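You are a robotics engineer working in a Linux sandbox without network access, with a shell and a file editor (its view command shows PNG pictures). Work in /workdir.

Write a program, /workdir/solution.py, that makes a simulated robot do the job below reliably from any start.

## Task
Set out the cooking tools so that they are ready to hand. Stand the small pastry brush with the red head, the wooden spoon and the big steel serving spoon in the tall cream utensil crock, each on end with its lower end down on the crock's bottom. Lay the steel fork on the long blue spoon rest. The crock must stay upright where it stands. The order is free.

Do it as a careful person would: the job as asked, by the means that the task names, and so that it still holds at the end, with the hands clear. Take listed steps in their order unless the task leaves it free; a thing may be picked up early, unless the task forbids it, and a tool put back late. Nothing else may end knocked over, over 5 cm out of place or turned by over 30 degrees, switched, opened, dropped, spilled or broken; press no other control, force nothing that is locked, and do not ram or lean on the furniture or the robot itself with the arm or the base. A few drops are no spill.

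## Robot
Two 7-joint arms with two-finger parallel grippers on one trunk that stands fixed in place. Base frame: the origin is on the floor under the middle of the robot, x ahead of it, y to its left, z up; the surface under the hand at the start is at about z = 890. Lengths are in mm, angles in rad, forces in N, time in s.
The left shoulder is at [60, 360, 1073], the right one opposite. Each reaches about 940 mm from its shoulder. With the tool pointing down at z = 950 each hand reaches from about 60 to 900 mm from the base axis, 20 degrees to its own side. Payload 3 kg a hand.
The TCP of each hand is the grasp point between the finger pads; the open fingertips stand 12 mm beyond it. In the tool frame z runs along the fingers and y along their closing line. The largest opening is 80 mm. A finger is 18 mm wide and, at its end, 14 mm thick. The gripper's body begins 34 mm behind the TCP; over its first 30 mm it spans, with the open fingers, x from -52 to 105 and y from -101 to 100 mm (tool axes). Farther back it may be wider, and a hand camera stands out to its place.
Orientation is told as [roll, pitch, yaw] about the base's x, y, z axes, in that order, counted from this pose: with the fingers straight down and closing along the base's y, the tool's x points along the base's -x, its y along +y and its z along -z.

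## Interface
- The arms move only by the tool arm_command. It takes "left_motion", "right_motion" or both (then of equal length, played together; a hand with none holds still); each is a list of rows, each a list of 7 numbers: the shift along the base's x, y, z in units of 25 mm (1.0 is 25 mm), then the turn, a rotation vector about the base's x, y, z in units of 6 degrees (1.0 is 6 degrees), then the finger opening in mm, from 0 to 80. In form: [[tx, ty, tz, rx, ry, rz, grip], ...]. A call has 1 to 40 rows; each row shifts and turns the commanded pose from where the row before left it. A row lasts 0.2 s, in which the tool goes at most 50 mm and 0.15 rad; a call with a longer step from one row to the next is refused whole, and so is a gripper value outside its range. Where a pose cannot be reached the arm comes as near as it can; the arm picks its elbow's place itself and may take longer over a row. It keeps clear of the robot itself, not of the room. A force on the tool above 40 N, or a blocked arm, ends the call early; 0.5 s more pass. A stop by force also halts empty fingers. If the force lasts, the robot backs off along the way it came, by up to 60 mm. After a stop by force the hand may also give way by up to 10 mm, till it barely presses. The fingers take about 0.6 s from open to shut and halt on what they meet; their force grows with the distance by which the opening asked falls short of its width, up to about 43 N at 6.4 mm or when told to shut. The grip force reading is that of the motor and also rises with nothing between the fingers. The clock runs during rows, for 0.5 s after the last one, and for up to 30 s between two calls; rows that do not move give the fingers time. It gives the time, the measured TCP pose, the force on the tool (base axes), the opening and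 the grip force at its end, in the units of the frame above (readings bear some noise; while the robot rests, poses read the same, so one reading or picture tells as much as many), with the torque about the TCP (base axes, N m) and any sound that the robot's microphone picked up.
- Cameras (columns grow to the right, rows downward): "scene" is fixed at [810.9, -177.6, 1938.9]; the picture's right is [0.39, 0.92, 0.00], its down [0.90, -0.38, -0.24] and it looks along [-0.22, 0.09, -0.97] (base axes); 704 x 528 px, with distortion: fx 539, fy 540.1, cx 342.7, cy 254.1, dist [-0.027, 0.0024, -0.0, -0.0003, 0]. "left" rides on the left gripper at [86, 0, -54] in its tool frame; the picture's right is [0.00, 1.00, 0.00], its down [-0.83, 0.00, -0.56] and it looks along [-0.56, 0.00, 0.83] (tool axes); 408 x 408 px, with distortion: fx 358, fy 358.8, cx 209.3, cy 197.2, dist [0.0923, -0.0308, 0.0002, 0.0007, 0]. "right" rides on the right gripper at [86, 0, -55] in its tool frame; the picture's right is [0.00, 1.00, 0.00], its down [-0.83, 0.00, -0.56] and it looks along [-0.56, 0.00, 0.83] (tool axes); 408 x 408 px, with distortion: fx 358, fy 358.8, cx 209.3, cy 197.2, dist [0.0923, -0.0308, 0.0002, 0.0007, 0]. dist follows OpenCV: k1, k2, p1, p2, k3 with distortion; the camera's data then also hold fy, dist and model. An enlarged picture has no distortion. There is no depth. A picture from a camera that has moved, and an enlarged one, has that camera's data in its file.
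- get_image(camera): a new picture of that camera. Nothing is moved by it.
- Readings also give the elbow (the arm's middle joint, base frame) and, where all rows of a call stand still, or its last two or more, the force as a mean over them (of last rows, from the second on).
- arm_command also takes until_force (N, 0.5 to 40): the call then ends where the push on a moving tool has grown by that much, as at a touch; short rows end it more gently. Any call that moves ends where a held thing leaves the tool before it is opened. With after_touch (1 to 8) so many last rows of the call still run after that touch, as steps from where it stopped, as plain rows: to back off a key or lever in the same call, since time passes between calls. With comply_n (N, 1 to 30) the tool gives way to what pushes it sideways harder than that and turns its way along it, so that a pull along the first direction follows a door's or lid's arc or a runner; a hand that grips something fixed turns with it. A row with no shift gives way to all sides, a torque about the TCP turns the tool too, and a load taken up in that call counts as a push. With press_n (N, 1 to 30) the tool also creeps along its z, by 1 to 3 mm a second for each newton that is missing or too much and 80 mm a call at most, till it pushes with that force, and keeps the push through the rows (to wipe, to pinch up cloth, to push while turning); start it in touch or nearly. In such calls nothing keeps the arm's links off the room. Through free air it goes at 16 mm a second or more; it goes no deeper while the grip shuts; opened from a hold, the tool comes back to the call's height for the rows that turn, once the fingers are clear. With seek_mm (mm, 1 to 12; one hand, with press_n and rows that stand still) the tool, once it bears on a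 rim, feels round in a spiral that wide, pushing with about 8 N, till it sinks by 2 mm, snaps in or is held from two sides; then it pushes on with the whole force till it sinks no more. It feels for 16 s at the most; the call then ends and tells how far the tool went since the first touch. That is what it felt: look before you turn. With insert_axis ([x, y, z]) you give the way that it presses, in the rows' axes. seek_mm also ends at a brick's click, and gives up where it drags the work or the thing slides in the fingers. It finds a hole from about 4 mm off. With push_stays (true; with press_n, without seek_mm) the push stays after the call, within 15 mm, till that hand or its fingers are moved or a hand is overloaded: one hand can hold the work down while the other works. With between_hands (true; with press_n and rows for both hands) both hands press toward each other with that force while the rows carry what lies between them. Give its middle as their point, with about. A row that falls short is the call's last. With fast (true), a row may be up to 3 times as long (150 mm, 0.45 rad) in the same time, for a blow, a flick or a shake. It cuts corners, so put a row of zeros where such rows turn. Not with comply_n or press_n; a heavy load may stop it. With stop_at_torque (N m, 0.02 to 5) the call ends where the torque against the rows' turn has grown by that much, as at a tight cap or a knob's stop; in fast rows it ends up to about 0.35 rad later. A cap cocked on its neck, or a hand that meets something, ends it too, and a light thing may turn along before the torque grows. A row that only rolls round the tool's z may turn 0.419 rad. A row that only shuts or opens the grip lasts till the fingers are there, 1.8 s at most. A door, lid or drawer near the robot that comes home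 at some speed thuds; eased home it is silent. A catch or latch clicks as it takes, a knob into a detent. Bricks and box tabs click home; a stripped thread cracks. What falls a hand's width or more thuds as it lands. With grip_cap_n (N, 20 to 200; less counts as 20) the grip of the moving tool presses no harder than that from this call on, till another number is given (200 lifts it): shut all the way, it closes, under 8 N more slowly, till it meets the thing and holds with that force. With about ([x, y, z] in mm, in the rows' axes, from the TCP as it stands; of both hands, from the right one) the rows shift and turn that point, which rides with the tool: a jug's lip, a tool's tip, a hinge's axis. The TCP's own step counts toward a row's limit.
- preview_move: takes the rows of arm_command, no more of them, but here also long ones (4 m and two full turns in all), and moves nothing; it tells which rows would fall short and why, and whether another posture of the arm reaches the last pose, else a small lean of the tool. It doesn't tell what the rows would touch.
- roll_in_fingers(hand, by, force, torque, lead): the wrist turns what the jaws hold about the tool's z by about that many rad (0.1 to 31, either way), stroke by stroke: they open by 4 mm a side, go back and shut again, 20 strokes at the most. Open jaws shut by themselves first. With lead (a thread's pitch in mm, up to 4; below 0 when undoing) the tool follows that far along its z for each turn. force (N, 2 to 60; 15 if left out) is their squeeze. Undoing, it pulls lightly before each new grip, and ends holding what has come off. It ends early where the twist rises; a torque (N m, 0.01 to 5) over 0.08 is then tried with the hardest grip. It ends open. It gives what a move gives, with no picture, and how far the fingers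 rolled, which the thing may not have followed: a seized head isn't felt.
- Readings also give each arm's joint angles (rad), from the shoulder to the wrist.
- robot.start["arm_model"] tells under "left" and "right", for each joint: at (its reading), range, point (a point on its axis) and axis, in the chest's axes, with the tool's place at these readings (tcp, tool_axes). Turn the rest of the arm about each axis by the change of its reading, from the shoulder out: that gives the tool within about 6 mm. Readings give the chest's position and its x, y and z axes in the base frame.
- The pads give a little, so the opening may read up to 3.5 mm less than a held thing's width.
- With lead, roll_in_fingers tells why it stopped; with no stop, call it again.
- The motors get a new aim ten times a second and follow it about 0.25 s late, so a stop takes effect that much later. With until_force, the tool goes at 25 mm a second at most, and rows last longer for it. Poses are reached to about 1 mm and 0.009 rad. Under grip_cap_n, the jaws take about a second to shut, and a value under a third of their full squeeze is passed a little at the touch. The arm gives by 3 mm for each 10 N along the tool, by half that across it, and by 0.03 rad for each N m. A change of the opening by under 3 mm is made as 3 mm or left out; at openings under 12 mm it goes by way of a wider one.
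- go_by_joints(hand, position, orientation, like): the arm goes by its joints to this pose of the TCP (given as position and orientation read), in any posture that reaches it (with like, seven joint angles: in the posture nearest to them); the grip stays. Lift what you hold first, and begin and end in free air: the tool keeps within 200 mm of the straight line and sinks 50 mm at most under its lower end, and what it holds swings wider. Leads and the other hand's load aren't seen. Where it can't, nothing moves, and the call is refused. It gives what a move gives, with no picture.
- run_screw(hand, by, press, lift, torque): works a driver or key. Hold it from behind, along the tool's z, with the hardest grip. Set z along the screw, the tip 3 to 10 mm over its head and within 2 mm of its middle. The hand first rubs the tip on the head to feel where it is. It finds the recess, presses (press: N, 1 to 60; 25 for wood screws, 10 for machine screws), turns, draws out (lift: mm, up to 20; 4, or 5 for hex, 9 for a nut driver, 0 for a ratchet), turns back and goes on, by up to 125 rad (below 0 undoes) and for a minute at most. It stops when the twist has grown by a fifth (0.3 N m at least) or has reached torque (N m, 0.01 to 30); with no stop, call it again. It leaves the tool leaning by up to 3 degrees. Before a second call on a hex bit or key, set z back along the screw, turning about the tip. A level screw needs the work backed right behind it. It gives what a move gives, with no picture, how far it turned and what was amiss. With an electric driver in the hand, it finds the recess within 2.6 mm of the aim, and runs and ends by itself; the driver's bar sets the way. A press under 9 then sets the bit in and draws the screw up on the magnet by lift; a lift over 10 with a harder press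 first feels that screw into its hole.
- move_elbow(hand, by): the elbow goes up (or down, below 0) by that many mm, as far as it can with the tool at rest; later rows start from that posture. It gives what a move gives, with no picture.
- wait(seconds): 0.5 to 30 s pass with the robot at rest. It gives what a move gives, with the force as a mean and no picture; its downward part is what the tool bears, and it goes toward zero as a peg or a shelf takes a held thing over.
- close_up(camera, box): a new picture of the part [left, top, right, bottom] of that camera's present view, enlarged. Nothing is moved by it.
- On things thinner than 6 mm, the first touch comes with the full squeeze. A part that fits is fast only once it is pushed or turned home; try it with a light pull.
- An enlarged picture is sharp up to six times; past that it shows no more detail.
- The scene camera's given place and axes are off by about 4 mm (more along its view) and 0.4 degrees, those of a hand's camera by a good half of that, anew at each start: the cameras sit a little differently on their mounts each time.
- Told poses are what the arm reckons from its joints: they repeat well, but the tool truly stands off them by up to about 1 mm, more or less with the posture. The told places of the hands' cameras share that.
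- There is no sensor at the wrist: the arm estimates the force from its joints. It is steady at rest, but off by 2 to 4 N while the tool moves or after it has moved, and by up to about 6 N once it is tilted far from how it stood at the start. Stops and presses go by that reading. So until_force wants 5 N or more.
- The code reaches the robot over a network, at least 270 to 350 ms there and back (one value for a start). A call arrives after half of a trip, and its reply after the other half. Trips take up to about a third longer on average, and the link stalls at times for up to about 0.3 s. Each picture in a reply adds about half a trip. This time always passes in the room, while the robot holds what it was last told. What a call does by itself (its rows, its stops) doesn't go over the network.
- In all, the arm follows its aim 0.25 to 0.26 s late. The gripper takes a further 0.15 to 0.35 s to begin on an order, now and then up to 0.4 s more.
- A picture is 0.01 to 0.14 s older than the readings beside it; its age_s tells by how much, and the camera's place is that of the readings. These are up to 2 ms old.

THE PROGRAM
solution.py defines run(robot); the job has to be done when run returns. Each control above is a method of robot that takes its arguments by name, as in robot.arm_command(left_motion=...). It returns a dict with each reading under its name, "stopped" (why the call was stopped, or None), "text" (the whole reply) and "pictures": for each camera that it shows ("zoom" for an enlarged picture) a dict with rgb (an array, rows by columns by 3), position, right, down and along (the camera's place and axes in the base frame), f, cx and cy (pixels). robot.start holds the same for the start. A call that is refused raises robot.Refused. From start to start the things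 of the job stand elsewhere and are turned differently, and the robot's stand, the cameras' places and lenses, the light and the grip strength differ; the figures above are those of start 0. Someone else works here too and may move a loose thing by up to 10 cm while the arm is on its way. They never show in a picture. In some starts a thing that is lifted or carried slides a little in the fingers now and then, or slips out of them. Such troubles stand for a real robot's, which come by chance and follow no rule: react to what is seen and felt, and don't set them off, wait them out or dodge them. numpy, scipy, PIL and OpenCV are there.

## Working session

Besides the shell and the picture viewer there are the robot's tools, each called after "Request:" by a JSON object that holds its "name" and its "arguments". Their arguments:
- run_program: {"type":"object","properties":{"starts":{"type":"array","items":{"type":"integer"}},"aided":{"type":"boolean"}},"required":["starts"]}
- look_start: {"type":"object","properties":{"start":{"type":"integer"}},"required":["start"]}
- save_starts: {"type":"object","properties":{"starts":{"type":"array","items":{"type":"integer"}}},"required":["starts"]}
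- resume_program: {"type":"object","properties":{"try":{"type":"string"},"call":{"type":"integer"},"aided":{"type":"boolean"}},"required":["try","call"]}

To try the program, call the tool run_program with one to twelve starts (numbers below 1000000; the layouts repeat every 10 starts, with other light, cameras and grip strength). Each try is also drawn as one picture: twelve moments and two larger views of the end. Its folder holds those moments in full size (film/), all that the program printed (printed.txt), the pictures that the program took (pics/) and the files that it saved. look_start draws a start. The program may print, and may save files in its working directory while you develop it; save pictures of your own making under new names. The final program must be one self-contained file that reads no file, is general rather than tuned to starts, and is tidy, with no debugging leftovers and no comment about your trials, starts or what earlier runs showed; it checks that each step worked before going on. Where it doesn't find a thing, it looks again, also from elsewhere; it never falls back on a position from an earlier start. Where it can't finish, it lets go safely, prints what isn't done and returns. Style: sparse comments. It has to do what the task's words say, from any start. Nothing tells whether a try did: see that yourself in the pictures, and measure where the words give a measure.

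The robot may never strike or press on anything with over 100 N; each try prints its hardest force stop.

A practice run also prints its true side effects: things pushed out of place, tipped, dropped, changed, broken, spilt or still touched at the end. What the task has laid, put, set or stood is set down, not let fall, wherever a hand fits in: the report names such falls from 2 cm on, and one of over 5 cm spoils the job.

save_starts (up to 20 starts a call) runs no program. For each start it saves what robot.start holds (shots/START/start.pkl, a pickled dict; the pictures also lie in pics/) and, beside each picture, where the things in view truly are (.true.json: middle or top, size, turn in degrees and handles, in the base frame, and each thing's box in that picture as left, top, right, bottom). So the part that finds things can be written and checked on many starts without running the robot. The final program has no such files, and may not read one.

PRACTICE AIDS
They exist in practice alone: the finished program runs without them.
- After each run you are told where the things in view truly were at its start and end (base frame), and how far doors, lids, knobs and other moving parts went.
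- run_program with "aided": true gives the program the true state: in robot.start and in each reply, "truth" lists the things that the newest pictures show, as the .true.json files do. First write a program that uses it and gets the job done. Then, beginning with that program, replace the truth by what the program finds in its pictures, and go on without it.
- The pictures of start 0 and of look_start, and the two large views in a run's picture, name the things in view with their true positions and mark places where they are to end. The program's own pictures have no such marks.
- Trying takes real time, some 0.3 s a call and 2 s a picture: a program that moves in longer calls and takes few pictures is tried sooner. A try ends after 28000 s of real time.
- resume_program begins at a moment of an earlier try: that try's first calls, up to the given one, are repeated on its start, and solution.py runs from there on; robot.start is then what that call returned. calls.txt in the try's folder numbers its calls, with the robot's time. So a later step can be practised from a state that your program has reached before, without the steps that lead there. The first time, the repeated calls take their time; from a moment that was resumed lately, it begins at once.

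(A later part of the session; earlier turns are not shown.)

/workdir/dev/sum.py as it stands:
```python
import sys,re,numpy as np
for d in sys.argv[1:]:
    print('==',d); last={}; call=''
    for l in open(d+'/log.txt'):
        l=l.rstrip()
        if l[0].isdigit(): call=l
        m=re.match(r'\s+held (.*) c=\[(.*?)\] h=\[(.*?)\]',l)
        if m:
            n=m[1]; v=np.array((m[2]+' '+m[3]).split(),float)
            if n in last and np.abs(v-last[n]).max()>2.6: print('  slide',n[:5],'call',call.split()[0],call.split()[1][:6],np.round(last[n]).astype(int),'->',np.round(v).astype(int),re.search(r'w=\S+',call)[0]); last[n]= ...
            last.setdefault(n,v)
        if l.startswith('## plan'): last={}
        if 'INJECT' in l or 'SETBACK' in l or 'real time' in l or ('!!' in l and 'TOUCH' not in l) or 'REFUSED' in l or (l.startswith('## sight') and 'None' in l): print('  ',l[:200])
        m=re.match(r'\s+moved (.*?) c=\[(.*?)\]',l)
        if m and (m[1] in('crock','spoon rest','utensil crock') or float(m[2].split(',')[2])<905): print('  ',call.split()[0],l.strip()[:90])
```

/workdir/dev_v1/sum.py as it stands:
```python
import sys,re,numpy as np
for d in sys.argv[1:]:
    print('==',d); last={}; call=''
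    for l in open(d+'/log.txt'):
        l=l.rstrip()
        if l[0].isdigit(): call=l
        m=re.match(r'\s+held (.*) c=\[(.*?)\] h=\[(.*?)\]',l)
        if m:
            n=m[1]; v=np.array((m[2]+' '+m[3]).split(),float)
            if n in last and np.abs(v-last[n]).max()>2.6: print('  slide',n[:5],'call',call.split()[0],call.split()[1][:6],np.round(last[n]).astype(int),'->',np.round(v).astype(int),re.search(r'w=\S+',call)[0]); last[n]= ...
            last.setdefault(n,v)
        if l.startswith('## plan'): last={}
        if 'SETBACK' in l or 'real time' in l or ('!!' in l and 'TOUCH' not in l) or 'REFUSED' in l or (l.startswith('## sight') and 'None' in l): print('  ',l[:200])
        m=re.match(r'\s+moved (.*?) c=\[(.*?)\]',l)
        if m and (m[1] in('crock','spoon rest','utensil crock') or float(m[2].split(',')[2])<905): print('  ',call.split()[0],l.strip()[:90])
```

Request:
{"name": "run_program", "arguments": {"starts": [50,51,52,53,54,55,56,57,58,59], "aided": true}}

```text
start 50: the program ran to its end; ended at 259 s after 138 calls; force stops 0; side effects: none; picture: runs/011_start50/film.png
truly, at the start (base frame, mm): pastry brush middle [568.0, 36.0, 896.0], turned -179.0 degrees; crock top [770.0, 40.0, 900.0], turned -90.0 degrees; wooden spoon middle [624.0, -176.0, 898.0], turned 93.0 degrees; serving spoon middle [499.0, 346.0, 901.0], turned 90.0 degrees; fork middle [465.0, -124.0, 901.0], turned -140.0 degrees; spoon rest middle [821.0, -148.0, 904.0], turned -123.0 degrees; courgette slice middle [775.0, 275.0, 902.0], turned -90.0 degrees; courgette slice middle [782.0, 263.0, 906.0], turned -90.0 degrees; courgette slice middle [789.0, 250.0, 906.0], turned -90.0 degrees; courgette slice middle [776.0, 344.0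, 906.0], turned -90.0 degrees; courgette slice middle [772.0, 358.0, 905.0], turned -90.0 degrees; courgette slice middle [768.0, 371.0, 905.0], turned -90.0 degrees; courgette slice middle [795.0, 237.0, 906.0], turned -90.0 degrees; courgette slice middle [765.0, 385.0, 902.0], turned -90.0 degrees; plastic board middle [800.0, 290.0, 895.0], turned -88.0 degrees; utensil crock middle [770.0, 40.0, 970.0], turned -90.0 degrees
truly, at the end (base frame, mm): pastry brush middle [777.0, 40.0, 989.0], turned -1.0 degrees; crock top [770.0, 40.0, 900.0], turned -90.0 degrees; wooden spoon middle [796.0, 65.0, 1022.0], turned 0.0 degrees; serving spoon middle [792.0, 13.0, 1018.0], turned -10.0 degrees; fork middle [816.0, -146.0, 911.0], turned -122.0 degrees; spoon rest middle [821.0, -148.0, 904.0], turned -123.0 degrees
truly, parts that move: kitchen scale tare button slides from 0 (shut) to 2 (open) mm: -0 at the start, -0 to -0 on the way, -0 at the end

start 51: the program ran to its end; ended at 249 s after 122 calls; force stops 0; side effects: none; picture: runs/011_start51/film.png
truly, at the start (base frame, mm): pastry brush middle [420.0, 253.0, 896.0], turned 102.0 degrees; wooden spoon middle [487.0, 25.0, 898.0], turned -179.0 degrees; serving spoon middle [576.0, 225.0, 901.0], turned -82.0 degrees; fork middle [474.0, -183.0, 901.0], turned -135.0 degrees; spoon rest middle [677.0, -114.0, 904.0], turned -142.0 degrees; courgette slice middle [775.0, 275.0, 902.0], turned -90.0 degrees; courgette slice middle [782.0, 262.0, 906.0], turned -90.0 degrees; courgette slice middle [789.0, 250.0, 906.0], turned -90.0 degrees; courgette slice middle [795.0, 237.0, 906.0], turned -90.0 degrees; courgette slice middle [776.0, 344.0, 906.0], turned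 -90.0 degrees; courgette slice middle [772.0, 357.0, 905.0], turned -90.0 degrees; courgette slice middle [769.0, 371.0, 905.0], turned -90.0 degrees; plastic board middle [800.0, 290.0, 895.0], turned -88.0 degrees; courgette slice middle [765.0, 385.0, 902.0], turned -90.0 degrees; courgette slice middle [841.0, 307.0, 906.0], turned -89.0 degrees; courgette slice middle [842.0, 321.0, 906.0], turned -90.0 degrees
truly, at the end (base frame, mm): pastry brush middle [906.0, -15.0, 996.0], turned -14.0 degrees; wooden spoon middle [912.0, 4.0, 1019.0], turned -1.0 degrees; serving spoon middle [895.0, -42.0, 1014.0], turned -29.0 degrees; fork middle [678.0, -111.0, 911.0], turned -142.0 degrees; spoon rest middle [677.0, -114.0, 904.0], turned -142.0 degrees
truly, parts that move: kitchen scale tare button slides from 0 (shut) to 2 (open) mm: -0 at the start, -0 to -0 on the way, -0 at the end; crockery cupboard door turns from 0 (shut) to 100 (open) degrees: 0 at the start, 0 to 0 on the way, 0 at the end; second drawer unit drawer slides from 0 (shut) to 475 (open) mm: 0 at the start, 0 to 0 on the way, 0 at the end

start 52: the program ran to its end; ended at 235 s after 129 calls; force stops 0; side effects: none; picture: runs/011_start52/film.png
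truly, at the start (base frame, mm): pastry brush middle [572.0, 224.0, 896.0], turned -97.0 degrees; crock top [878.0, -9.0, 900.0], turned 97.0 degrees; wooden spoon middle [550.0, -50.0, 898.0], turned 0.0 degrees; serving spoon middle [436.0, 125.0, 901.0], turned 89.0 degrees; fork middle [429.0, -209.0, 901.0], turned -120.0 degrees; spoon rest middle [664.0, -200.0, 904.0], turned -88.0 degrees; courgette slice middle [775.0, 275.0, 902.0], turned -90.0 degrees; courgette slice middle [782.0, 262.0, 906.0], turned -90.0 degrees; courgette slice middle [789.0, 250.0, 906.0], turned -90.0 degrees; courgette slice middle [795.0, 237.0, 906.0], turned -90.0 degrees; courgette slice middle [776.0, 344.0, 906.0], turned -90.0 degrees; courgette slice middle [772.0, 357.0, 905.0], turned -90.0 degrees; courgette slice middle [769.0, 371.0, 905.0], turned -90.0 degrees; plastic board middle [800.0, 290.0, 895.0], turned -88.0 degrees; courgette slice middle [765.0, 385.0, 902.0], turned -90.0 degrees
truly, at the end (base frame, mm): pastry brush middle [885.0, -10.0, 989.0], turned -14.0 degrees; crock top [878.0, -9.0, 900.0], turned 97.0 degrees; wooden spoon middle [909.0, 11.0, 1023.0], turned -12.0 degrees; serving spoon middle [892.0, -35.0, 1021.0], turned -2.0 degrees; fork middle [661.0, -202.0, 911.0], turned -92.0 degrees; spoon rest middle [664.0, -200.0, 904.0], turned -88.0 degrees
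truly, parts that move: kitchen scale tare button slides from 0 (shut) to 2 (open) mm: -0 at the start, -0 to -0 on the way, -0 at the end

start 53: the program ran to its end; ended at 234 s after 121 calls; force stops 0; side effects: none; picture: runs/011_start53/film.png
truly, at the start (base frame, mm): pastry brush middle [572.0, 33.0, 896.0], turned -7.0 degrees; crock top [807.0, 45.0, 900.0], turned -81.0 degrees; wooden spoon middle [550.0, -50.0, 898.0], turned 0.0 degrees; serving spoon middle [521.0, 291.0, 901.0], turned 46.0 degrees; fork middle [604.0, -224.0, 901.0], turned 161.0 degrees; spoon rest middle [777.0, -146.0, 904.0], turned -81.0 degrees; utensil crock middle [807.0, 45.0, 970.0], turned -81.0 degrees; courgette slice middle [782.0, 262.0, 906.0], turned -90.0 degrees; courgette slice middle [775.0, 275.0, 902.0], turned -90.0 degrees; courgette slice middle [789.0, 250.0, 906.0], turned -90.0 degrees; courgette slice middle [795.0, 237.0, 906.0], turned -90.0 degrees; courgette slice middle [776.0, 344.0, 906.0], turned -90.0 degrees; plastic board middle [800.0, 290.0, 895.0], turned -88.0 degrees; courgette slice middle [772.0, 357.0, 905.0], turned -90.0 degrees; courgette slice middle [769.0, 371.0, 905.0], turned -90.0 degrees; courgette slice middle [765.0, 385.0, 902.0], turned -90.0 degrees
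truly, at the end (base frame, mm): pastry brush middle [827.0, 43.0, 993.0], turned 180.0 degrees; wooden spoon middle [840.0, 65.0, 1027.0], turned -3.0 degrees; serving spoon middle [832.0, 28.0, 1008.0], turned -18.0 degrees; fork middle [773.0, -148.0, 911.0], turned -82.0 degrees; spoon rest middle [777.0, -146.0, 904.0], turned -81.0 degrees
truly, parts that move: kitchen scale tare button slides from 0 (shut) to 2 (open) mm: -0 at the start, -0 to -0 on the way, -0 at the end

start 54: the program ran to its end; ended at 286 s after 147 calls; force stops 0; side effects: none; picture: runs/011_start54/film.png
truly, at the start (base frame, mm): pastry brush middle [414.0, 158.0, 896.0], turned -139.0 degrees; wooden spoon middle [567.0, -42.0, 898.0], turned 178.0 degrees; serving spoon middle [384.0, 393.0, 901.0], turned 109.0 degrees; fork middle [510.0, -184.0, 901.0], turned 177.0 degrees; spoon rest middle [758.0, -165.0, 904.0], turned -159.0 degrees; courgette slice middle [732.0, 312.0, 906.0], turned -90.0 degrees; courgette slice middle [739.0, 300.0, 906.0], turned -90.0 degrees; courgette slice middle [725.0, 325.0, 902.0], turned -90.0 degrees; courgette slice middle [746.0, 287.0, 906.0], turned -90.0 degrees; courgette slice middle [726.0, 394.0, 906.0], turned -90.0 degrees; plastic board middle [750.0, 340.0, 895.0], turned -88.0 degrees; courgette slice middle [722.0, 407.0, 905.0], turned -90.0 degrees; courgette slice middle [719.0, 421.0, 905.0], turned -90.0 degrees; courgette slice middle [791.0, 357.0, 906.0], turned -89.0 degrees; courgette slice middle [715.0, 435.0, 902.0], turned -90.0 degrees; courgette slice middle [792.0, 371.0, 906.0], turned -90.0 degrees
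truly, at the end (base frame, mm): pastry brush middle [815.0, 17.0, 989.0], turned -1.0 degrees; wooden spoon middle [835.0, 43.0, 1022.0], turned -1.0 degrees; serving spoon middle [830.0, -12.0, 1017.0], turned -9.0 degrees; fork middle [755.0, -164.0, 911.0], turned -160.0 degrees; spoon rest middle [758.0, -165.0, 904.0], turned -159.0 degrees; courgette slice middle [672.0, 671.0, 932.0], turned 167.0 degrees
truly, parts that move: kitchen scale tare button slides from 0 (shut) to 2 (open) mm: -0 at the start, -0 to -0 on the way, -0 at the end; crockery cupboard door turns from 0 (shut) to 100 (open) degrees: 0 at the start, 0 to 0 on the way, 0 at the end; top drawer unit drawer slides from 0 (shut) to 475 (open) mm: 0 at the start, 0 to 0 on the way, 0 at the end
pastry brush - it has been moved

start 55: the program ran to its end; ended at 381 s after 191 calls; force stops 0; side effects: none; picture: runs/011_start55/film.png
truly, at the start (base frame, mm): pastry brush middle [477.0, 249.0, 896.0], turned -164.0 degrees; crock top [770.0, 90.0, 900.0], turned -90.0 degrees; wooden spoon middle [550.0, 0.0, 898.0], turned 0.0 degrees; serving spoon middle [546.0, 437.0, 901.0], turned 122.0 degrees; fork middle [435.0, -134.0, 901.0], turned -115.0 degrees; spoon rest middle [850.0, -71.0, 904.0], turned -4.0 degrees; courgette slice middle [776.0, 394.0, 906.0], turned -90.0 degrees; courgette slice middle [775.0, 325.0, 902.0], turned -90.0 degrees; courgette slice middle [772.0, 408.0, 905.0], turned -90.0 degrees; courgette slice middle [768.0, 421.0, 905.0], turned -90.0 degrees; courgette slice middle [782.0, 313.0, 906.0], turned -90.0 degrees; courgette slice middle [765.0, 435.0, 902.0], turned -90.0 degrees; courgette slice middle [789.0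, 300.0, 906.0], turned -90.0 degrees; courgette slice middle [795.0, 287.0, 906.0], turned -90.0 degrees; utensil crock middle [770.0, 90.0, 970.0], turned -90.0 degrees; plastic board middle [800.0, 340.0, 895.0], turned -88.0 degrees
truly, at the end (base frame, mm): pastry brush middle [788.0, 96.0, 994.0], turned 16.0 degrees; wooden spoon middle [785.0, 105.0, 1026.0], turned -1.0 degrees; serving spoon middle [796.0, 70.0, 1010.0], turned -11.0 degrees; fork middle [852.0, -71.0, 912.0], turned -2.0 degrees; spoon rest middle [850.0, -71.0, 904.0], turned -4.0 degrees
truly, parts that move: kitchen scale tare button slides from 0 (shut) to 2 (open) mm: -0 at the start, -0 to -0 on the way, -0 at the end
pastry brush - it has swung in the fingers

start 56: the program ran to its end; ended at 245 s after 130 calls; force stops 0; side effects: none; picture: runs/011_start56/film.png
truly, at the start (base frame, mm): pastry brush middle [501.0, 78.0, 896.0], turned 18.0 degrees; crock top [720.0, -10.0, 900.0], turned -90.0 degrees; wooden spoon middle [500.0, -100.0, 898.0], turned 0.0 degrees; serving spoon middle [493.0, 248.0, 901.0], turned -25.0 degrees; fork middle [524.0, -259.0, 901.0], turned 164.0 degrees; spoon rest middle [800.0, -170.0, 904.0], turned -159.0 degrees; courgette slice middle [732.0, 213.0, 906.0], turned -90.0 degrees; courgette slice middle [739.0, 200.0, 906.0], turned -90.0 degrees; courgette slice middle [745.0, 187.0, 906.0], turned -90.0 degrees; courgette slice middle [725.0, 225.0, 902.0], turned -90.0 degrees; utensil crock middle [720.0, -10.0, 970.0], turned -90.0 degrees; plastic board middle [750.0, 240.0, 895.0], turned -88.0 degrees; courgette slice middle [726.0, 294.0, 906.0], turned -90.0 degrees; courgette slice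 middle [722.0, 308.0, 905.0], turned -90.0 degrees; courgette slice middle [718.0, 321.0, 905.0], turned -90.0 degrees; courgette slice middle [791.0, 257.0, 906.0], turned -89.0 degrees
truly, at the end (base frame, mm): pastry brush middle [739.0, -7.0, 993.0], turned 179.0 degrees; crock top [720.0, -10.0, 900.0], turned -90.0 degrees; wooden spoon middle [747.0, 4.0, 1026.0], turned -22.0 degrees; serving spoon middle [723.0, 20.0, 1010.0], turned 57.0 degrees; fork middle [799.0, -167.0, 911.0], turned -160.0 degrees; spoon rest middle [800.0, -170.0, 904.0], turned -159.0 degrees; whisk middle [470.0, 900.0, 917.0], turned 0.0 degrees; courgette slice middle [672.0, 571.0, 932.0], turned 167.0 degrees
truly, parts that move: kitchen scale tare button slides from 0 (shut) to 2 (open) mm: -0 at the start, -0 to -0 on the way, -0 at the end

start 57: the program ran to its end; ended at 239 s after 129 calls; force stops 0; side effects: none; picture: runs/011_start57/film.png
truly, at the start (base frame, mm): pastry brush middle [383.0, 73.0, 896.0], turned 108.0 degrees; crock top [837.0, -53.0, 900.0], turned 179.0 degrees; wooden spoon middle [569.0, -82.0, 898.0], turned 90.0 degrees; serving spoon middle [390.0, 355.0, 901.0], turned 69.0 degrees; fork middle [426.0, -194.0, 901.0], turned 25.0 degrees; spoon rest middle [769.0, -203.0, 904.0], turned -173.0 degrees; utensil crock middle [837.0, -53.0, 970.0], turned 179.0 degrees; courgette slice middle [725.0, 275.0, 902.0], turned -90.0 degrees; courgette slice middle [732.0, 262.0, 906.0], turned -90.0 degrees; courgette slice middle [739.0, 250.0, 906.0], turned -90.0 degrees; courgette slice middle [726.0, 344.0, 906.0], turned -90.0 degrees; courgette slice middle [745.0, 237.0, 906.0], turned -90.0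 degrees; courgette slice middle [722.0, 357.0, 905.0], turned -90.0 degrees; courgette slice middle [719.0, 371.0, 905.0], turned -90.0 degrees; courgette slice middle [715.0, 385.0, 902.0], turned -90.0 degrees; plastic board middle [750.0, 290.0, 895.0], turned -88.0 degrees
truly, at the end (base frame, mm): pastry brush middle [863.0, -57.0, 998.0], turned -2.0 degrees; crock top [837.0, -53.0, 900.0], turned 179.0 degrees; wooden spoon middle [864.0, -31.0, 1020.0], turned -2.0 degrees; serving spoon middle [856.0, -79.0, 1010.0], turned -28.0 degrees; fork middle [767.0, -203.0, 912.0], turned -174.0 degrees; spoon rest middle [769.0, -203.0, 904.0], turned -173.0 degrees
truly, parts that move: kitchen scale tare button slides from 0 (shut) to 2 (open) mm: -0 at the start, -0 to -0 on the way, -0 at the end

start 58: the program ran to its end; ended at 248 s after 134 calls; force stops 0; side effects: none; picture: runs/011_start58/film.png
truly, at the start (base frame, mm): pastry brush middle [501.0, 84.0, 896.0], turned -103.0 degrees; crock top [825.0, -43.0, 900.0], turned 123.0 degrees; wooden spoon middle [550.0, -100.0, 898.0], turned 0.0 degrees; serving spoon middle [501.0, 282.0, 901.0], turned 16.0 degrees; fork middle [501.0, -274.0, 901.0], turned 20.0 degrees; spoon rest middle [813.0, -244.0, 904.0], turned 87.0 degrees; courgette slice middle [782.0, 212.0, 906.0], turned -90.0 degrees; courgette slice middle [775.0, 225.0, 902.0], turned -90.0 degrees; courgette slice middle [789.0, 200.0, 906.0], turned -90.0 degrees; courgette slice middle [795.0, 187.0, 906.0], turned -90.0 degrees; utensil crock middle [825.0, -43.0, 970.0], turned 123.0 degrees; courgette slice middle [776.0, 294.0, 906.0], turned -90.0 degrees
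truly, at the end (base frame, mm): pastry brush middle [839.0, -46.0, 992.0], turned -15.0 degrees; wooden spoon middle [849.0, -25.0, 1020.0], turned 7.0 degrees; serving spoon middle [838.0, -76.0, 1015.0], turned -21.0 degrees; fork middle [815.0, -246.0, 911.0], turned 86.0 degrees; spoon rest middle [813.0, -244.0, 904.0], turned 87.0 degrees
truly, parts that move: kitchen scale tare button slides from 0 (shut) to 2 (open) mm: -0 at the start, -0 to -0 on the way, -0 at the end

start 59: the program ran to its end; ended at 424 s after 204 calls; force stops 0; side effects: fork was dropped, not set down; picture: runs/011_start59/film.png
truly, at the start (base frame, mm): pastry brush middle [633.0, 155.0, 896.0], turned -77.0 degrees; crock top [790.0, 95.0, 900.0], turned -14.0 degrees; wooden spoon middle [610.0, -106.0, 898.0], turned -5.0 degrees; serving spoon middle [480.0, 219.0, 901.0], turned -121.0 degrees; fork middle [544.0, -185.0, 901.0], turned 172.0 degrees; spoon rest middle [877.0, -58.0, 904.0], turned -5.0 degrees; utensil crock middle [790.0, 95.0, 970.0], turned -14.0 degrees; courgette slice middle [782.0, 312.0, 906.0], turned -90.0 degrees; courgette slice middle [789.0, 300.0, 906.0], turned -90.0 degrees; courgette slice middle [796.0, 287.0, 906.0], turned -90.0 degrees; courgette slice middle [775.0, 325.0, 902.0], turned -90.0 degrees
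truly, at the end (base frame, mm): pastry brush middle [784.0, 100.0, 999.0], turned -141.0 degrees; wooden spoon middle [773.0, 106.0, 1019.0], turned 50.0 degrees; serving spoon middle [793.0, 90.0, 1010.0], turned 39.0 degrees; fork middle [562.0, -210.0, 899.0], turned 166.0 degrees; spoon rest middle [877.0, -58.0, 904.0], turned -5.0 degrees
truly, parts that move: kitchen scale tare button slides from 0 (shut) to 2 (open) mm: -0 at the start, -0 to -0 on the way, -0 at the end; top drawer unit drawer slides from 0 (shut) to 475 (open) mm: 0 at the start, 0 to 0 on the way, 0 at the end
fork - it slipped out of the fingers
fork - the fork is nowhere to be seen
serving spoon - the serving spoon is nowhere to be seen
Not done: fork, serving spoon
```

```bash
cd /workdir; python3 dev/sum.py runs/011_start5[459]; grep -n -v '^[0-9]* close_up' runs/011_start59/log.txt | cut -c1-190 | sed -n 1,95p
```

```text
== runs/011_start54
   39 moved spoon rest c=[759.0, -167.0, 904.0] yaw=-159.0 tilt=9 z=[884.0, 925.0] h=None
   40 moved spoon rest c=[758.0, -165.0, 904.0] yaw=-159.0 tilt=0 z=[890.0, 918.0] h=None
   48 moved pastry brush c=[419.0, 93.0, 896.0] yaw=-139.0 tilt=0 z=[890.0, 901.0] h=[[448.0, 11
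   ## SETBACK pastry brush it has been moved
   74 go_by_joints REFUSED it found no way there; nothing moved
   ## real time 464.04 cpu 32.05
== runs/011_start55
   58 go_by_joints REFUSED it found no way there; nothing moved
  slide pastr call 60 arm_co [66  1 50 99  1 70] -> [ 71   0  54 104   0  75] w=35.0
  slide pastr call 63 arm_co [ 71   0  54 104   0  75] -> [ 73   0  63 105  -1  85] w=35.0
  slide pastr call 65 arm_co [ 73   0  63 105  -1  85] -> [ 74   0  68 104   0  91] w=35.0
  slide pastr call 72 arm_co [ 74   0  68 104   0  91] -> [ 76   0  73 106   0  97] w=34.7
  slide pastr call 80 go_by_ [ 76   0  73 106   0  97] -> [ 74   0  77 103   0 101] w=34.7
   ## SETBACK pastry brush it has swung in the fingers
  slide pastr call 85 arm_co [ 74   0  77 103   0 101] -> [ 80   0  69 112   0  91] w=34.7
  slide pastr call 86 arm_co [ 80   0  69 112   0  91] -> [ 83   0  63 116   0  83] w=34.7
   114 go_by_joints REFUSED it found no way there; nothing moved
  slide woode call 147 arm_co [38  0 23 89  0 44] -> [40  0 26 92  0 46] w=9.3
  slide woode call 150 arm_co [40  0 26 92  0 46] -> [40  0 29 92  0 47] w=9.1
  slide servi call 172 arm_co [28  0 29 60 -1 49] -> [24  0 27 57  0 45] w=8.6
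   ## real time 617.10 cpu 34.86
== runs/011_start59
   28 arm_command r t=52.5 p=[540.9, -184.0, 996.8] w=0.0 F=[-2.3, -0.2, 0.3] !! stopped in row 7 (right hand): the held thing left the tool; the commanded pose is now the measured one
   28 moved fork c=[562.0, -210.0, 899.0] yaw=166.0 tilt=99 z=[880.0, 918.0] h=[[589.0, -213.0, 
   ## SETBACK fork it slipped out of the fingers
   ## sight fork None
   ## sight fork None
   ## sight fork None
   ## sight fork None
   ## sight fork None
   ## sight fork None
   ## sight fork None
   ## sight fork None
   ## sight fork None
   ## sight fork None
   ## sight fork None
   ## sight fork None
   ## sight fork None
   ## sight fork None
   ## SETBACK fork the fork is nowhere to be seen
  slide pastr call 83 arm_co [71  1 52 36  0 34] -> [68  1 57 35  0 36] w=16.8
  slide pastr call 86 go_by_ [68  1 57 35  0 36] -> [64  0 59 31  0 37] w=16.8
  slide pastr call 89 arm_co [64  0 59 31  0 37] -> [60  0 62 28  0 39] w=16.5
  slide woode call 112 go_by_ [33  0 30 80  0 59] -> [34 -1 32 80  0 62] w=9.5
  slide servi call 138 go_by_ [27  0 28 58  0 47] -> [24  0 26 57  0 44] w=8.7
  slide servi call 141 arm_co [24  0 26 57  0 44] -> [21  0 26 57  0 40] w=8.1
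   147 moved crock c=[761.0, 83.0, 900.0] yaw=16.0 tilt=None z=None h=None
   147 moved utensil crock c=[761.0, 83.0, 970.0] yaw=16.0 tilt=0 z=[890.0, 1050.0] h=None
   ## sight serving spoon None
   ## sight serving spoon None
   ## sight serving spoon None
   ## sight serving spoon None
   ## sight serving spoon None
   ## sight serving spoon None
   ## sight serving spoon None
   ## sight serving spoon None
   ## sight serving spoon None
   ## sight serving spoon None
   ## sight serving spoon None
   ## sight serving spoon None
   ## SETBACK serving spoon the serving spoon is nowhere to be seen
   ## real time 652.09 cpu 89.90
1:1 go_by_joints l t=2.7 p=[339.7, 650.2, 1222.8] w=80.1 F=[0.3, 0.0, -1.2] dq=0.02
2:2 go_by_joints r t=5.5 p=[339.1, -650.2, 1223.2] w=80.1 F=[1.7, 0.2, 0.9] dq=0.02
7:## survey crock ([779.7 100.2 890. ] 0.00 0.86)
8:## survey spoon rest ([869.3 -53.3 890. ] -4.80 0.96)
9:## survey pastry brush ([621.8 161.7 890. ] -77.25 0.91)
10:## survey wooden spoon ([ 600.1 -102.2  890. ] -4.50 0.94)
11:## survey serving spoon ([467.  224.7 890. ] -120.45 0.80)
12:## survey fork ([ 533.5 -181.8  890. ] 172.05 0.80)
13:7 arm_command l t=13.3 p=[339.5, 650.1, 1223.0] w=14.3 F=[0.8, -0.3, -0.5]
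14:8 get_image left
15:## camera shift left 2.34
16:9 arm_command l t=15.8 p=[339.6, 650.1, 1223.0] w=80.1 F=[0.8, -0.3, -0.4]
17:10 arm_command r t=18.0 p=[339.9, -649.8, 1223.1] w=14.6 F=[1.3, 1.0, 1.0]
18:11 get_image right
19:## camera shift right 1.33
20:12 arm_command r t=20.6 p=[339.9, -649.8, 1223.1] w=79.8 F=[1.3, 1.0, 1.0]
21:13 go_by_joints l t=23.8 p=[703.1, 127.5, 1246.7] w=80.1 F=[-1.3, -0.9, 0.1] dq=0.03
22:14 get_image left
23:## sight crock ([10.9 -4.5  0. ] 0.00 0.74 True)
24:15 go_by_joints l t=28.1 p=[339.4, 650.4, 1223.5] w=80.1 F=[0.0, 0.1, -0.4] dq=0.02
25:16 go_by_joints r t=30.6 p=[633.6, -488.1, 1175.8] w=79.8 F=[0.2, 1.4, 1.4] dq=0.01
26:17 go_by_joints r t=32.4 p=[758.4, -102.4, 1064.1] w=79.8 F=[2.3, 0.0, 0.9] dq=0.01
27:18 get_image right
28:## sight spoon rest ([-8.  -0.7  0. ] -3.45 0.77 False)
29:19 go_by_joints r t=36.0 p=[563.0, -189.7, 1107.9] w=79.8 F=[0.8, 0.7, 1.1] dq=0.05
30:20 get_image right
31:## sight fork ([-1.08  2.1   0.  ] 171.65 0.75 False)
32:## plan fork right 103 196 28 0.51 3.11 spoon rest
33:21 go_by_joints r t=39.0 p=[540.6, -184.5, 996.9] w=79.8 F=[0.8, -1.4, 3.0] dq=0.05
34:22 arm_command r t=42.9 p=[540.7, -184.0, 941.0] w=26.3 F=[-1.2, -0.7, 2.9]
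35:23 get_image right
36:## near fork [-1.   0.4  0. ] -0.40 0.66 0.57
37:24 arm_command r t=45.7 p=[541.4, -184.9, 920.5] w=26.3 F=[0.4, 0.3, 2.4]
38:25 arm_command r t=47.9 p=[541.1, -184.1, 906.2] w=26.3 F=[-0.5, 0.0, 3.3]
39:26 arm_command r t=49.7 p=[541.0, -184.6, 906.2] w=6.2 F=[-0.3, -0.3, 2.1]
40:      held fork c=[-5.11  0.07  3.17] h=[-31.1   0.3  -6.1] foot=890.0
41:## width 6.20 4.60
42:27 get_image right
43:## pic
44:28 arm_command r t=52.5 p=[540.9, -184.0, 996.8] w=0.0 F=[-2.3, -0.2, 0.3] !! stopped in row 7 (right hand): the held thing left the tool; the commanded pose is now the measured one
45:      moved fork c=[562.0, -210.0, 899.0] yaw=166.0 tilt=99 z=[880.0, 918.0] h=[[589.0, -213.0, 898.0]]
46:## SETBACK fork it slipped out of the fingers
47:29 arm_command r t=54.7 p=[540.9, -184.0, 996.8] w=80.1 F=[-2.4, -0.2, 0.4]
48:30 go_by_joints r t=58.1 p=[340.5, -649.6, 1223.2] w=80.1 F=[0.7, -1.6, 1.6] dq=0.02
53:## survey crock ([790.6  95.7 890. ] 0.00 0.86)
54:## survey spoon rest ([880.6 -57.9 890. ] -4.80 0.96)
55:## survey pastry brush ([632.8 157.1 890. ] -77.05 0.91)
56:## survey wooden spoon ([ 610.9 -106.7  890. ] -4.70 0.93)
57:## survey serving spoon ([478.2 220.3 890. ] -120.45 0.80)
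58:## survey fork None
59:35 go_by_joints r t=67.5 p=[630.0, -487.1, 1174.9] w=80.1 F=[-0.6, -1.5, -1.3] dq=0.05
60:36 go_by_joints r t=70.0 p=[750.2, -104.4, 1065.4] w=80.1 F=[1.6, -0.2, 0.1] dq=0.01
61:37 get_image right
62:## sight spoon rest ([-0.06 -0.1   0.  ] -3.30 0.76 False)
63:## sight fork None
64:38 go_by_joints r t=73.4 p=[714.5, -118.3, 1026.1] w=80.1 F=[2.8, 0.1, 0.7] dq=0.03
65:39 get_image right
66:## sight spoon rest ([-6.01 -2.25  0.  ] -3.20 0.66 False)
67:## sight fork None
68:40 go_by_joints r t=77.7 p=[408.4, -54.4, 1085.0] w=80.1 F=[0.5, -1.7, 1.6] dq=0.01
69:41 get_image right
70:## sight fork None
71:42 go_by_joints r t=81.1 p=[590.6, -41.8, 1085.0] w=80.1 F=[0.3, -1.1, 2.0] dq=0.03
72:43 get_image right
73:## sight fork None
74:44 go_by_joints r t=84.1 p=[732.2, -53.3, 1057.8] w=80.1 F=[1.2, -0.1, 0.0] dq=0.03
75:45 get_image right
76:## sight fork None
77:46 go_by_joints r t=88.5 p=[392.3, -246.6, 1084.9] w=80.1 F=[0.6, 0.8, 1.7] dq=0.02
78:47 get_image right
79:## sight fork None
80:48 go_by_joints r t=92.4 p=[339.2, -650.1, 1223.0] w=80.1 F=[-0.4, 0.0, 1.1] dq=0.02
81:49 go_by_joints l t=94.8 p=[392.4, 245.9, 1085.0] w=80.1 F=[-0.5, -0.2, 1.3] dq=0.01
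82:50 get_image left
83:## sight fork None
84:51 go_by_joints l t=98.7 p=[339.6, 650.3, 1222.9] w=80.1 F=[-0.7, 0.2, -0.8] dq=0.02
85:52 go_by_joints r t=101.8 p=[580.1, -239.5, 1085.7] w=80.1 F=[-0.6, 0.1, 0.7] dq=0.04
86:53 get_image right
87:## sight fork None
88:54 go_by_joints r t=105.7 p=[339.5, -650.9, 1223.1] w=80.1 F=[0.2, -0.1, 2.1] dq=0.02
89:55 go_by_joints l t=108.8 p=[580.6, 239.9, 1085.7] w=80.1 F=[-0.4, -0.3, -1.2] dq=0.05
90:56 get_image left
91:## sight fork None
92:57 go_by_joints l t=113.5 p=[340.5, 650.2, 1223.2] w=80.1 F=[-0.4, 1.2, -0.3] dq=0.02
93:58 go_by_joints r t=116.2 p=[769.3, -234.7, 1085.2] w=80.1 F=[-0.1, -1.2, 0.2] dq=0.00
94:59 get_image right
95:## sight fork None
96:60 go_by_joints r t=121.3 p=[340.6, -649.5, 1223.3] w=80.1 F=[0.6, -1.0, 1.4] dq=0.02
97:61 go_by_joints l t=124.0 p=[770.3, 233.3, 1084.1] w=80.1 F=[-1.0, 0.8, -1.0] dq=0.01
98:62 get_image left
99:## sight fork None
100:63 go_by_joints l t=129.1 p=[390.0, 424.5, 1084.8] w=80.1 F=[-0.7, -0.5, 0.0] dq=0.02
101:64 get_image left
102:## sight fork None
103:65 go_by_joints l t=133.4 p=[578.5, 429.8, 1085.5] w=80.1 F=[0.2, 1.7, -1.9] dq=0.04
```

View /workdir/runs/011_start59/film.png

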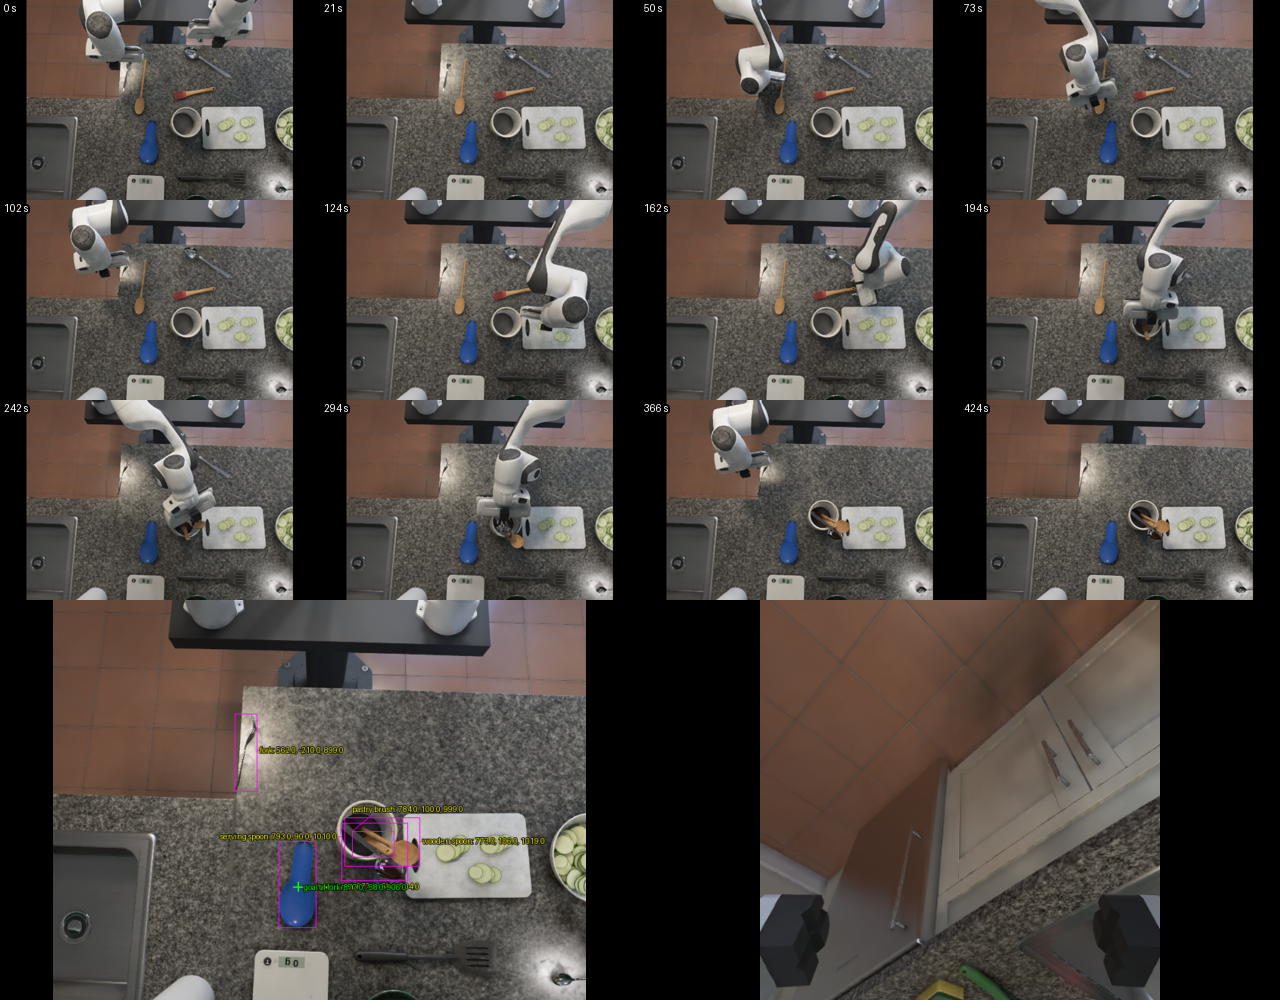

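```bash
cd /workdir && awk '/^7[5-9] /{f=1} f' runs/011_start59/log.txt | grep -v '^[0-9]* close_up' | cut -c1-175 | awk '/^152 /{exit} {print}'
```

```text
75 get_image left
## sight pastry brush ([-0.3  -2.04  0.  ] -76.95 0.91 False)
## plan pastry brush left 18 208 30 6.03 0.37 crock
76 go_by_joints l t=156.3 p=[613.3, 241.1, 996.0] w=80.1 F=[0.0, -1.3, 0.1] dq=0.08
77 arm_command l t=159.5 p=[613.0, 240.3, 941.1] w=40.0 F=[-0.1, -0.4, -0.5]
78 get_image left
## near pastry brush [-1.   0.6  0. ] 0.00 0.94 0.86
79 arm_command l t=162.1 p=[613.4, 240.5, 920.3] w=40.0 F=[-0.6, -1.0, -0.7]
80 arm_command l t=164.3 p=[613.9, 240.3, 906.0] w=40.0 F=[0.0, -1.5, -0.7]
81 arm_command l t=166.1 p=[614.0, 240.3, 906.0] w=16.8 F=[0.2, -1.3, -0.7]
      held pastry brush c=[70.6  0.9 52.5] h=[36.5  0.  33.9] foot=890.0
## width 16.80 17.55
82 get_image left
## pic
83 arm_command l t=168.8 p=[612.9, 240.4, 995.8] w=16.8 F=[0.2, -0.4, -1.6]
      held pastry brush c=[68.4  0.7 56.6] h=[35.2 -0.1 36.3] foot=970.0
## crock ([-0.1 -0.1  0. ] 0.83)
85 go_by_joints l t=173.1 p=[737.6, 118.6, 1336.9] w=16.8 F=[-0.5, -1.7, 0.7] dq=0.11
      held pastry brush c=[68.2 -0.2 57.2] h=[36.1 -0.4 36.6] foot=1145.0
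86 go_by_joints l t=175.2 p=[802.3, 96.3, 1266.4] w=16.8 F=[0.0, -0.4, 0.0] dq=0.02
      held pastry brush c=[63.8 -0.5 58.9] h=[31.4 -0.4 37.1] foot=1077.0
87 get_image left
## put [1. 0. 0.] 0 22 0.37 pivot 2.00
88 arm_command l t=184.2 p=[816.3, 95.6, 1099.6] w=16.8 F=[0.2, -0.7, 0.6]
      held pastry brush c=[63.4 -0.3 58.6] h=[31.3 -0.4 37.2] foot=912.0
89 arm_command l t=186.8 p=[819.8, 95.0, 1087.2] w=16.5 F=[0.9, -1.7, 1.5] !! stopped in row 9 (left hand): TOUCH
      held pastry brush c=[59.5  0.3 61.5] h=[28.5  0.2 38.9] foot=900.0
## stood 6.22
## crock None
91 arm_command l t=188.8 p=[819.6, 95.4, 1087.8] w=16.5 F=[0.3, -1.4, 0.4]
      held pastry brush c=[59.8 -0.1 62.1] h=[28.5 -0.2 38.4] foot=901.0
92 arm_command l t=190.5 p=[819.6, 95.4, 1088.0] w=33.6 F=[0.4, -1.5, 1.0]
      moved pastry brush c=[821.0, 94.0, 999.0] yaw=180.0 tilt=71 z=[900.0, 1098.0] h=[[835.0, 94.0, 1035.0]]
93 arm_command l t=191.9 p=[792.0, 96.0, 1091.4] w=33.6 F=[0.7, -1.4, 0.0]
94 arm_command l t=194.2 p=[791.5, 96.2, 1091.6] w=80.1 F=[0.5, -0.9, 0.0]
95 arm_command l t=196.3 p=[709.4, 95.5, 1146.7] w=80.1 F=[0.9, -1.8, -1.5]
96 go_by_joints l t=198.9 p=[704.7, 118.9, 1244.5] w=80.1 F=[0.4, 0.8, -1.0] dq=0.01
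97 get_image left
## sight crock ([0.1 0.1 0. ] 0.00 0.70 True)
## standing pastry brush 0.77 [815.3  98.2 997. ]
98 go_by_joints l t=202.9 p=[605.1, 481.6, 1272.7] w=80.1 F=[-1.5, -0.6, 0.0] dq=0.06
99 go_by_joints l t=204.9 p=[339.8, 649.9, 1222.7] w=80.1 F=[1.2, -0.1, -1.0] dq=0.02
100 go_by_joints r t=207.6 p=[582.6, -460.9, 1205.9] w=80.1 F=[0.4, 0.4, 0.7] dq=0.09
101 go_by_joints r t=209.5 p=[635.8, -108.7, 1107.8] w=80.1 F=[1.0, -0.1, 3.0] dq=0.02
102 get_image right
## sight wooden spoon ([-2.48  1.35  0.  ] -4.80 0.91 False)
## plan wooden spoon right 183 0 30 0.01 1.69 crock
103 go_by_joints r t=212.9 p=[652.5, -109.8, 996.6] w=80.1 F=[-1.1, -2.8, 0.4] dq=0.00
104 arm_command r t=215.9 p=[652.7, -109.2, 941.6] w=32.5 F=[-0.8, -0.7, 2.2]
105 get_image right
## near wooden spoon [-1.   0.7  0. ] -0.10 0.91 0.73
106 arm_command r t=218.5 p=[653.1, -108.7, 920.7] w=32.5 F=[0.6, -2.1, 2.3]
107 arm_command r t=220.7 p=[653.1, -108.7, 907.1] w=32.5 F=[-0.2, -1.8, 2.2]
108 arm_command r t=222.7 p=[653.0, -108.7, 907.0] w=9.8 F=[-0.2, -2.0, 2.1]
      held wooden spoon c=[32.8 -0.  29.5] h=[79.5  0.3 59. ] foot=889.0
## width 9.80 11.00
109 get_image right
## pic
110 arm_command r t=225.3 p=[653.3, -109.1, 997.3] w=9.8 F=[-1.1, -0.9, -0.1]
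      held wooden spoon c=[32.9 -0.6 29.8] h=[80.2 -0.4 58.3] foot=979.0
## crock ([ 0.3 -0.1  0. ] 0.76)
112 go_by_joints r t=229.9 p=[725.5, 81.2, 1329.0] w=9.5 F=[2.6, 2.2, -1.7] dq=0.02
      held wooden spoon c=[33.5 -0.8 32.3] h=[80.2 -0.1 61.5] foot=1144.0
113 go_by_joints r t=231.4 p=[784.1, 119.7, 1259.3] w=9.5 F=[3.7, 1.2, -0.5] dq=0.03
      held wooden spoon c=[33.4 -0.9 31.2] h=[80.1  0.2 62.1] foot=1074.0
114 get_image right
## put [0.87 0.5  0.  ] 24 16 1.69 pivot -4.00
115 arm_command r t=239.4 p=[784.1, 119.5, 1093.8] w=9.5 F=[1.4, 0.1, -0.1]
      held wooden spoon c=[33.1 -1.1 31.6] h=[80.  -0.2 62.4] foot=910.0
116 arm_command r t=241.7 p=[785.8, 120.4, 1082.2] w=9.5 F=[4.2, 1.9, -0.2] !! stopped in row 7 (right hand): TOUCH
      held wooden spoon c=[33.5 -0.6 31.8] h=[80.5 -0.1 61.3] foot=899.0
## stood 2.43
## crock None
118 arm_command r t=243.7 p=[785.9, 120.5, 1083.0] w=9.5 F=[3.6, 1.9, -0.1]
      held wooden spoon c=[33.6 -0.7 31.5] h=[80.6 -0.3 60.9] foot=900.0
119 arm_command r t=245.5 p=[786.0, 120.5, 1083.3] w=26.6 F=[2.3, 0.6, 0.8]
      moved wooden spoon c=[813.0, 108.0, 1018.0] yaw=20.0 tilt=56 z=[897.0, 1139.0] h=[[785.0, 99.0, 972.0]]
120 arm_command r t=246.9 p=[761.1, 106.1, 1087.2] w=26.6 F=[2.3, 1.4, -1.4]
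121 arm_command r t=249.1 p=[761.2, 106.1, 1087.1] w=79.8 F=[2.3, 1.4, -1.2]
122 arm_command r t=251.3 p=[690.3, 64.8, 1143.0] w=79.8 F=[0.4, 0.3, 0.3]
123 go_by_joints r t=253.6 p=[665.3, 48.2, 1215.2] w=79.8 F=[0.6, 0.3, 0.8] dq=0.00
124 get_image right
## sight crock ([-1.4 -0.6  0. ] 0.00 0.63 True)
## standing wooden spoon 0.78 [ 811.5  108.3 1019.6]
## standing pastry brush 0.74 [816.   95.6 998. ]
125 go_by_joints r t=258.1 p=[631.9, -419.3, 1247.0] w=79.8 F=[1.2, -0.5, -1.3] dq=0.11
126 go_by_joints r t=260.2 p=[339.9, -649.3, 1223.1] w=79.8 F=[2.6, -0.6, 1.1] dq=0.02
127 go_by_joints l t=264.2 p=[465.0, 197.5, 1107.9] w=80.1 F=[-1.5, 0.2, -1.1] dq=0.03
128 get_image left
## sight serving spoon ([ 3.96 -0.55  0.  ] -120.55 0.78 False)
## plan serving spoon left 172 0 30 0.02 2.28 crock
129 go_by_joints l t=267.0 p=[462.2, 186.1, 1002.5] w=80.1 F=[-1.2, 0.3, -0.9] dq=0.04
130 arm_command l t=270.2 p=[462.8, 186.1, 946.8] w=29.1 F=[-0.9, 1.4, 0.3]
131 get_image left
## near serving spoon [ 5.4 -1.3  0. ] 0.00 0.83 0.74
132 arm_command l t=272.9 p=[461.3, 186.8, 926.1] w=29.1 F=[-0.5, 0.6, 0.3]
133 arm_command l t=275.1 p=[461.4, 187.2, 911.6] w=29.1 F=[0.2, 0.4, 0.0]
134 arm_command l t=276.9 p=[461.5, 187.2, 911.7] w=8.7 F=[0.5, 0.3, 0.1]
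      held serving spoon c=[26.6 -0.2 27.6] h=[58.4 -0.1 46.9] foot=889.0
## width 8.70 7.62
135 get_image left
## pic
136 arm_command l t=279.6 p=[462.5, 186.3, 1002.3] w=8.7 F=[0.2, 1.3, -3.2]
      held serving spoon c=[26.2 -0.2 28. ] h=[58.5 -0.1 46.5] foot=979.0
## crock ([1.  0.2 0. ] 0.75)
138 go_by_joints l t=284.9 p=[797.8, 70.8, 1319.3] w=8.7 F=[0.7, -0.5, -1.1] dq=0.05
      held serving spoon c=[24.2  0.2 26.2] h=[57.4  0.1 44. ] foot=1150.0
139 go_by_joints l t=286.3 p=[797.0, 71.3, 1249.4] w=8.7 F=[0.1, -0.2, -0.7] dq=0.00
      held serving spoon c=[23.  -0.4 26.3] h=[56.2 -0.4 44. ] foot=1081.0
140 get_image left
## put [1. 0. 0.] -24 11 2.28 pivot 14.00
141 arm_command l t=294.2 p=[787.7, 71.4, 1087.6] w=8.1 F=[0.1, 1.0, -1.4]
      held serving spoon c=[21.3  0.5 26.2] h=[56.6  0.4 40.4] foot=926.0
142 arm_command l t=297.9 p=[791.3, 71.6, 1059.6] w=8.1 F=[0.4, -0.8, 0.0] !! stopped in row 13 (left hand): TOUCH
      moved wooden spoon c=[813.0, 108.0, 1018.0] yaw=18.0 tilt=58 z=[895.0, 1142.0] h=[[785.0, 99.0, 972.0]]
      held serving spoon c=[21.1  0.4 26.3] h=[55.4  0.3 40.6] foot=899.0
## stood -11.87
## crock None
144 arm_command l t=299.9 p=[791.3, 71.6, 1060.0] w=8.1 F=[0.1, -0.7, -1.3]
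      held serving spoon c=[21.4  0.3 26.5] h=[55.7  0.2 40.9] foot=899.0
145 arm_command l t=301.5 p=[791.5, 71.5, 1060.5] w=23.2 F=[0.0, -0.8, -0.5]
      moved pastry brush c=[821.0, 96.0, 998.0] yaw=-175.0 tilt=70 z=[900.0, 1097.0] h=[[835.0, 97.0, 1034.0]]
      moved serving spoon c=[818.0, 69.0, 1013.0] yaw=-7.0 tilt=53 z=[897.0, 1128.0] h=[[796.0, 72.0, 982.0]]
146 arm_command l t=302.9 p=[762.8, 70.6, 1064.5] w=23.2 F=[0.3, -0.7, -0.3]
147 arm_command l t=305.0 p=[762.3, 70.5, 1065.0] w=80.1 F=[-2.1, -2.5, 0.9]
      moved pastry brush c=[784.0, 100.0, 999.0] yaw=-141.0 tilt=72 z=[900.0, 1099.0] h=[[793.0, 108.0, 1036.0]]
      moved crock c=[761.0, 83.0, 900.0] yaw=16.0 tilt=None z=None h=None
      moved wooden spoon c=[773.0, 106.0, 1018.0] yaw=50.0 tilt=56 z=[898.0, 1139.0] h=[[753.0, 84.0, 971.0]]
      moved serving spoon c=[793.0, 90.0, 1010.0] yaw=39.0 tilt=51 z=[897.0, 1122.0] h=[[775.0, 75.0, 980.0]]
      moved utensil crock c=[761.0, 83.0, 970.0] yaw=16.0 tilt=0 z=[890.0, 1050.0] h=None
148 arm_command l t=307.2 p=[680.5, 71.1, 1120.3] w=80.1 F=[0.5, -0.8, -0.4]
149 go_by_joints l t=310.2 p=[703.7, 117.8, 1244.3] w=80.1 F=[-0.7, -1.2, -0.8] dq=0.06
150 get_image left
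## sight crock ([-26.9 -11.5   0. ] 0.00 0.69 True)
## all round serving spoon 0.14
## standing serving spoon 0.48 [ 729.3   92.8 1030.7]
## standing wooden spoon 0.59 [ 770.5  110.7 1015.2]
## standing pastry brush 0.62 [775.2  96.2 994.1]
151 go_by_joints l t=313.9 p=[659.7, 134.0, 1214.5] w=80.1 F=[-0.2, -0.3, 1.7] dq=0.08
```

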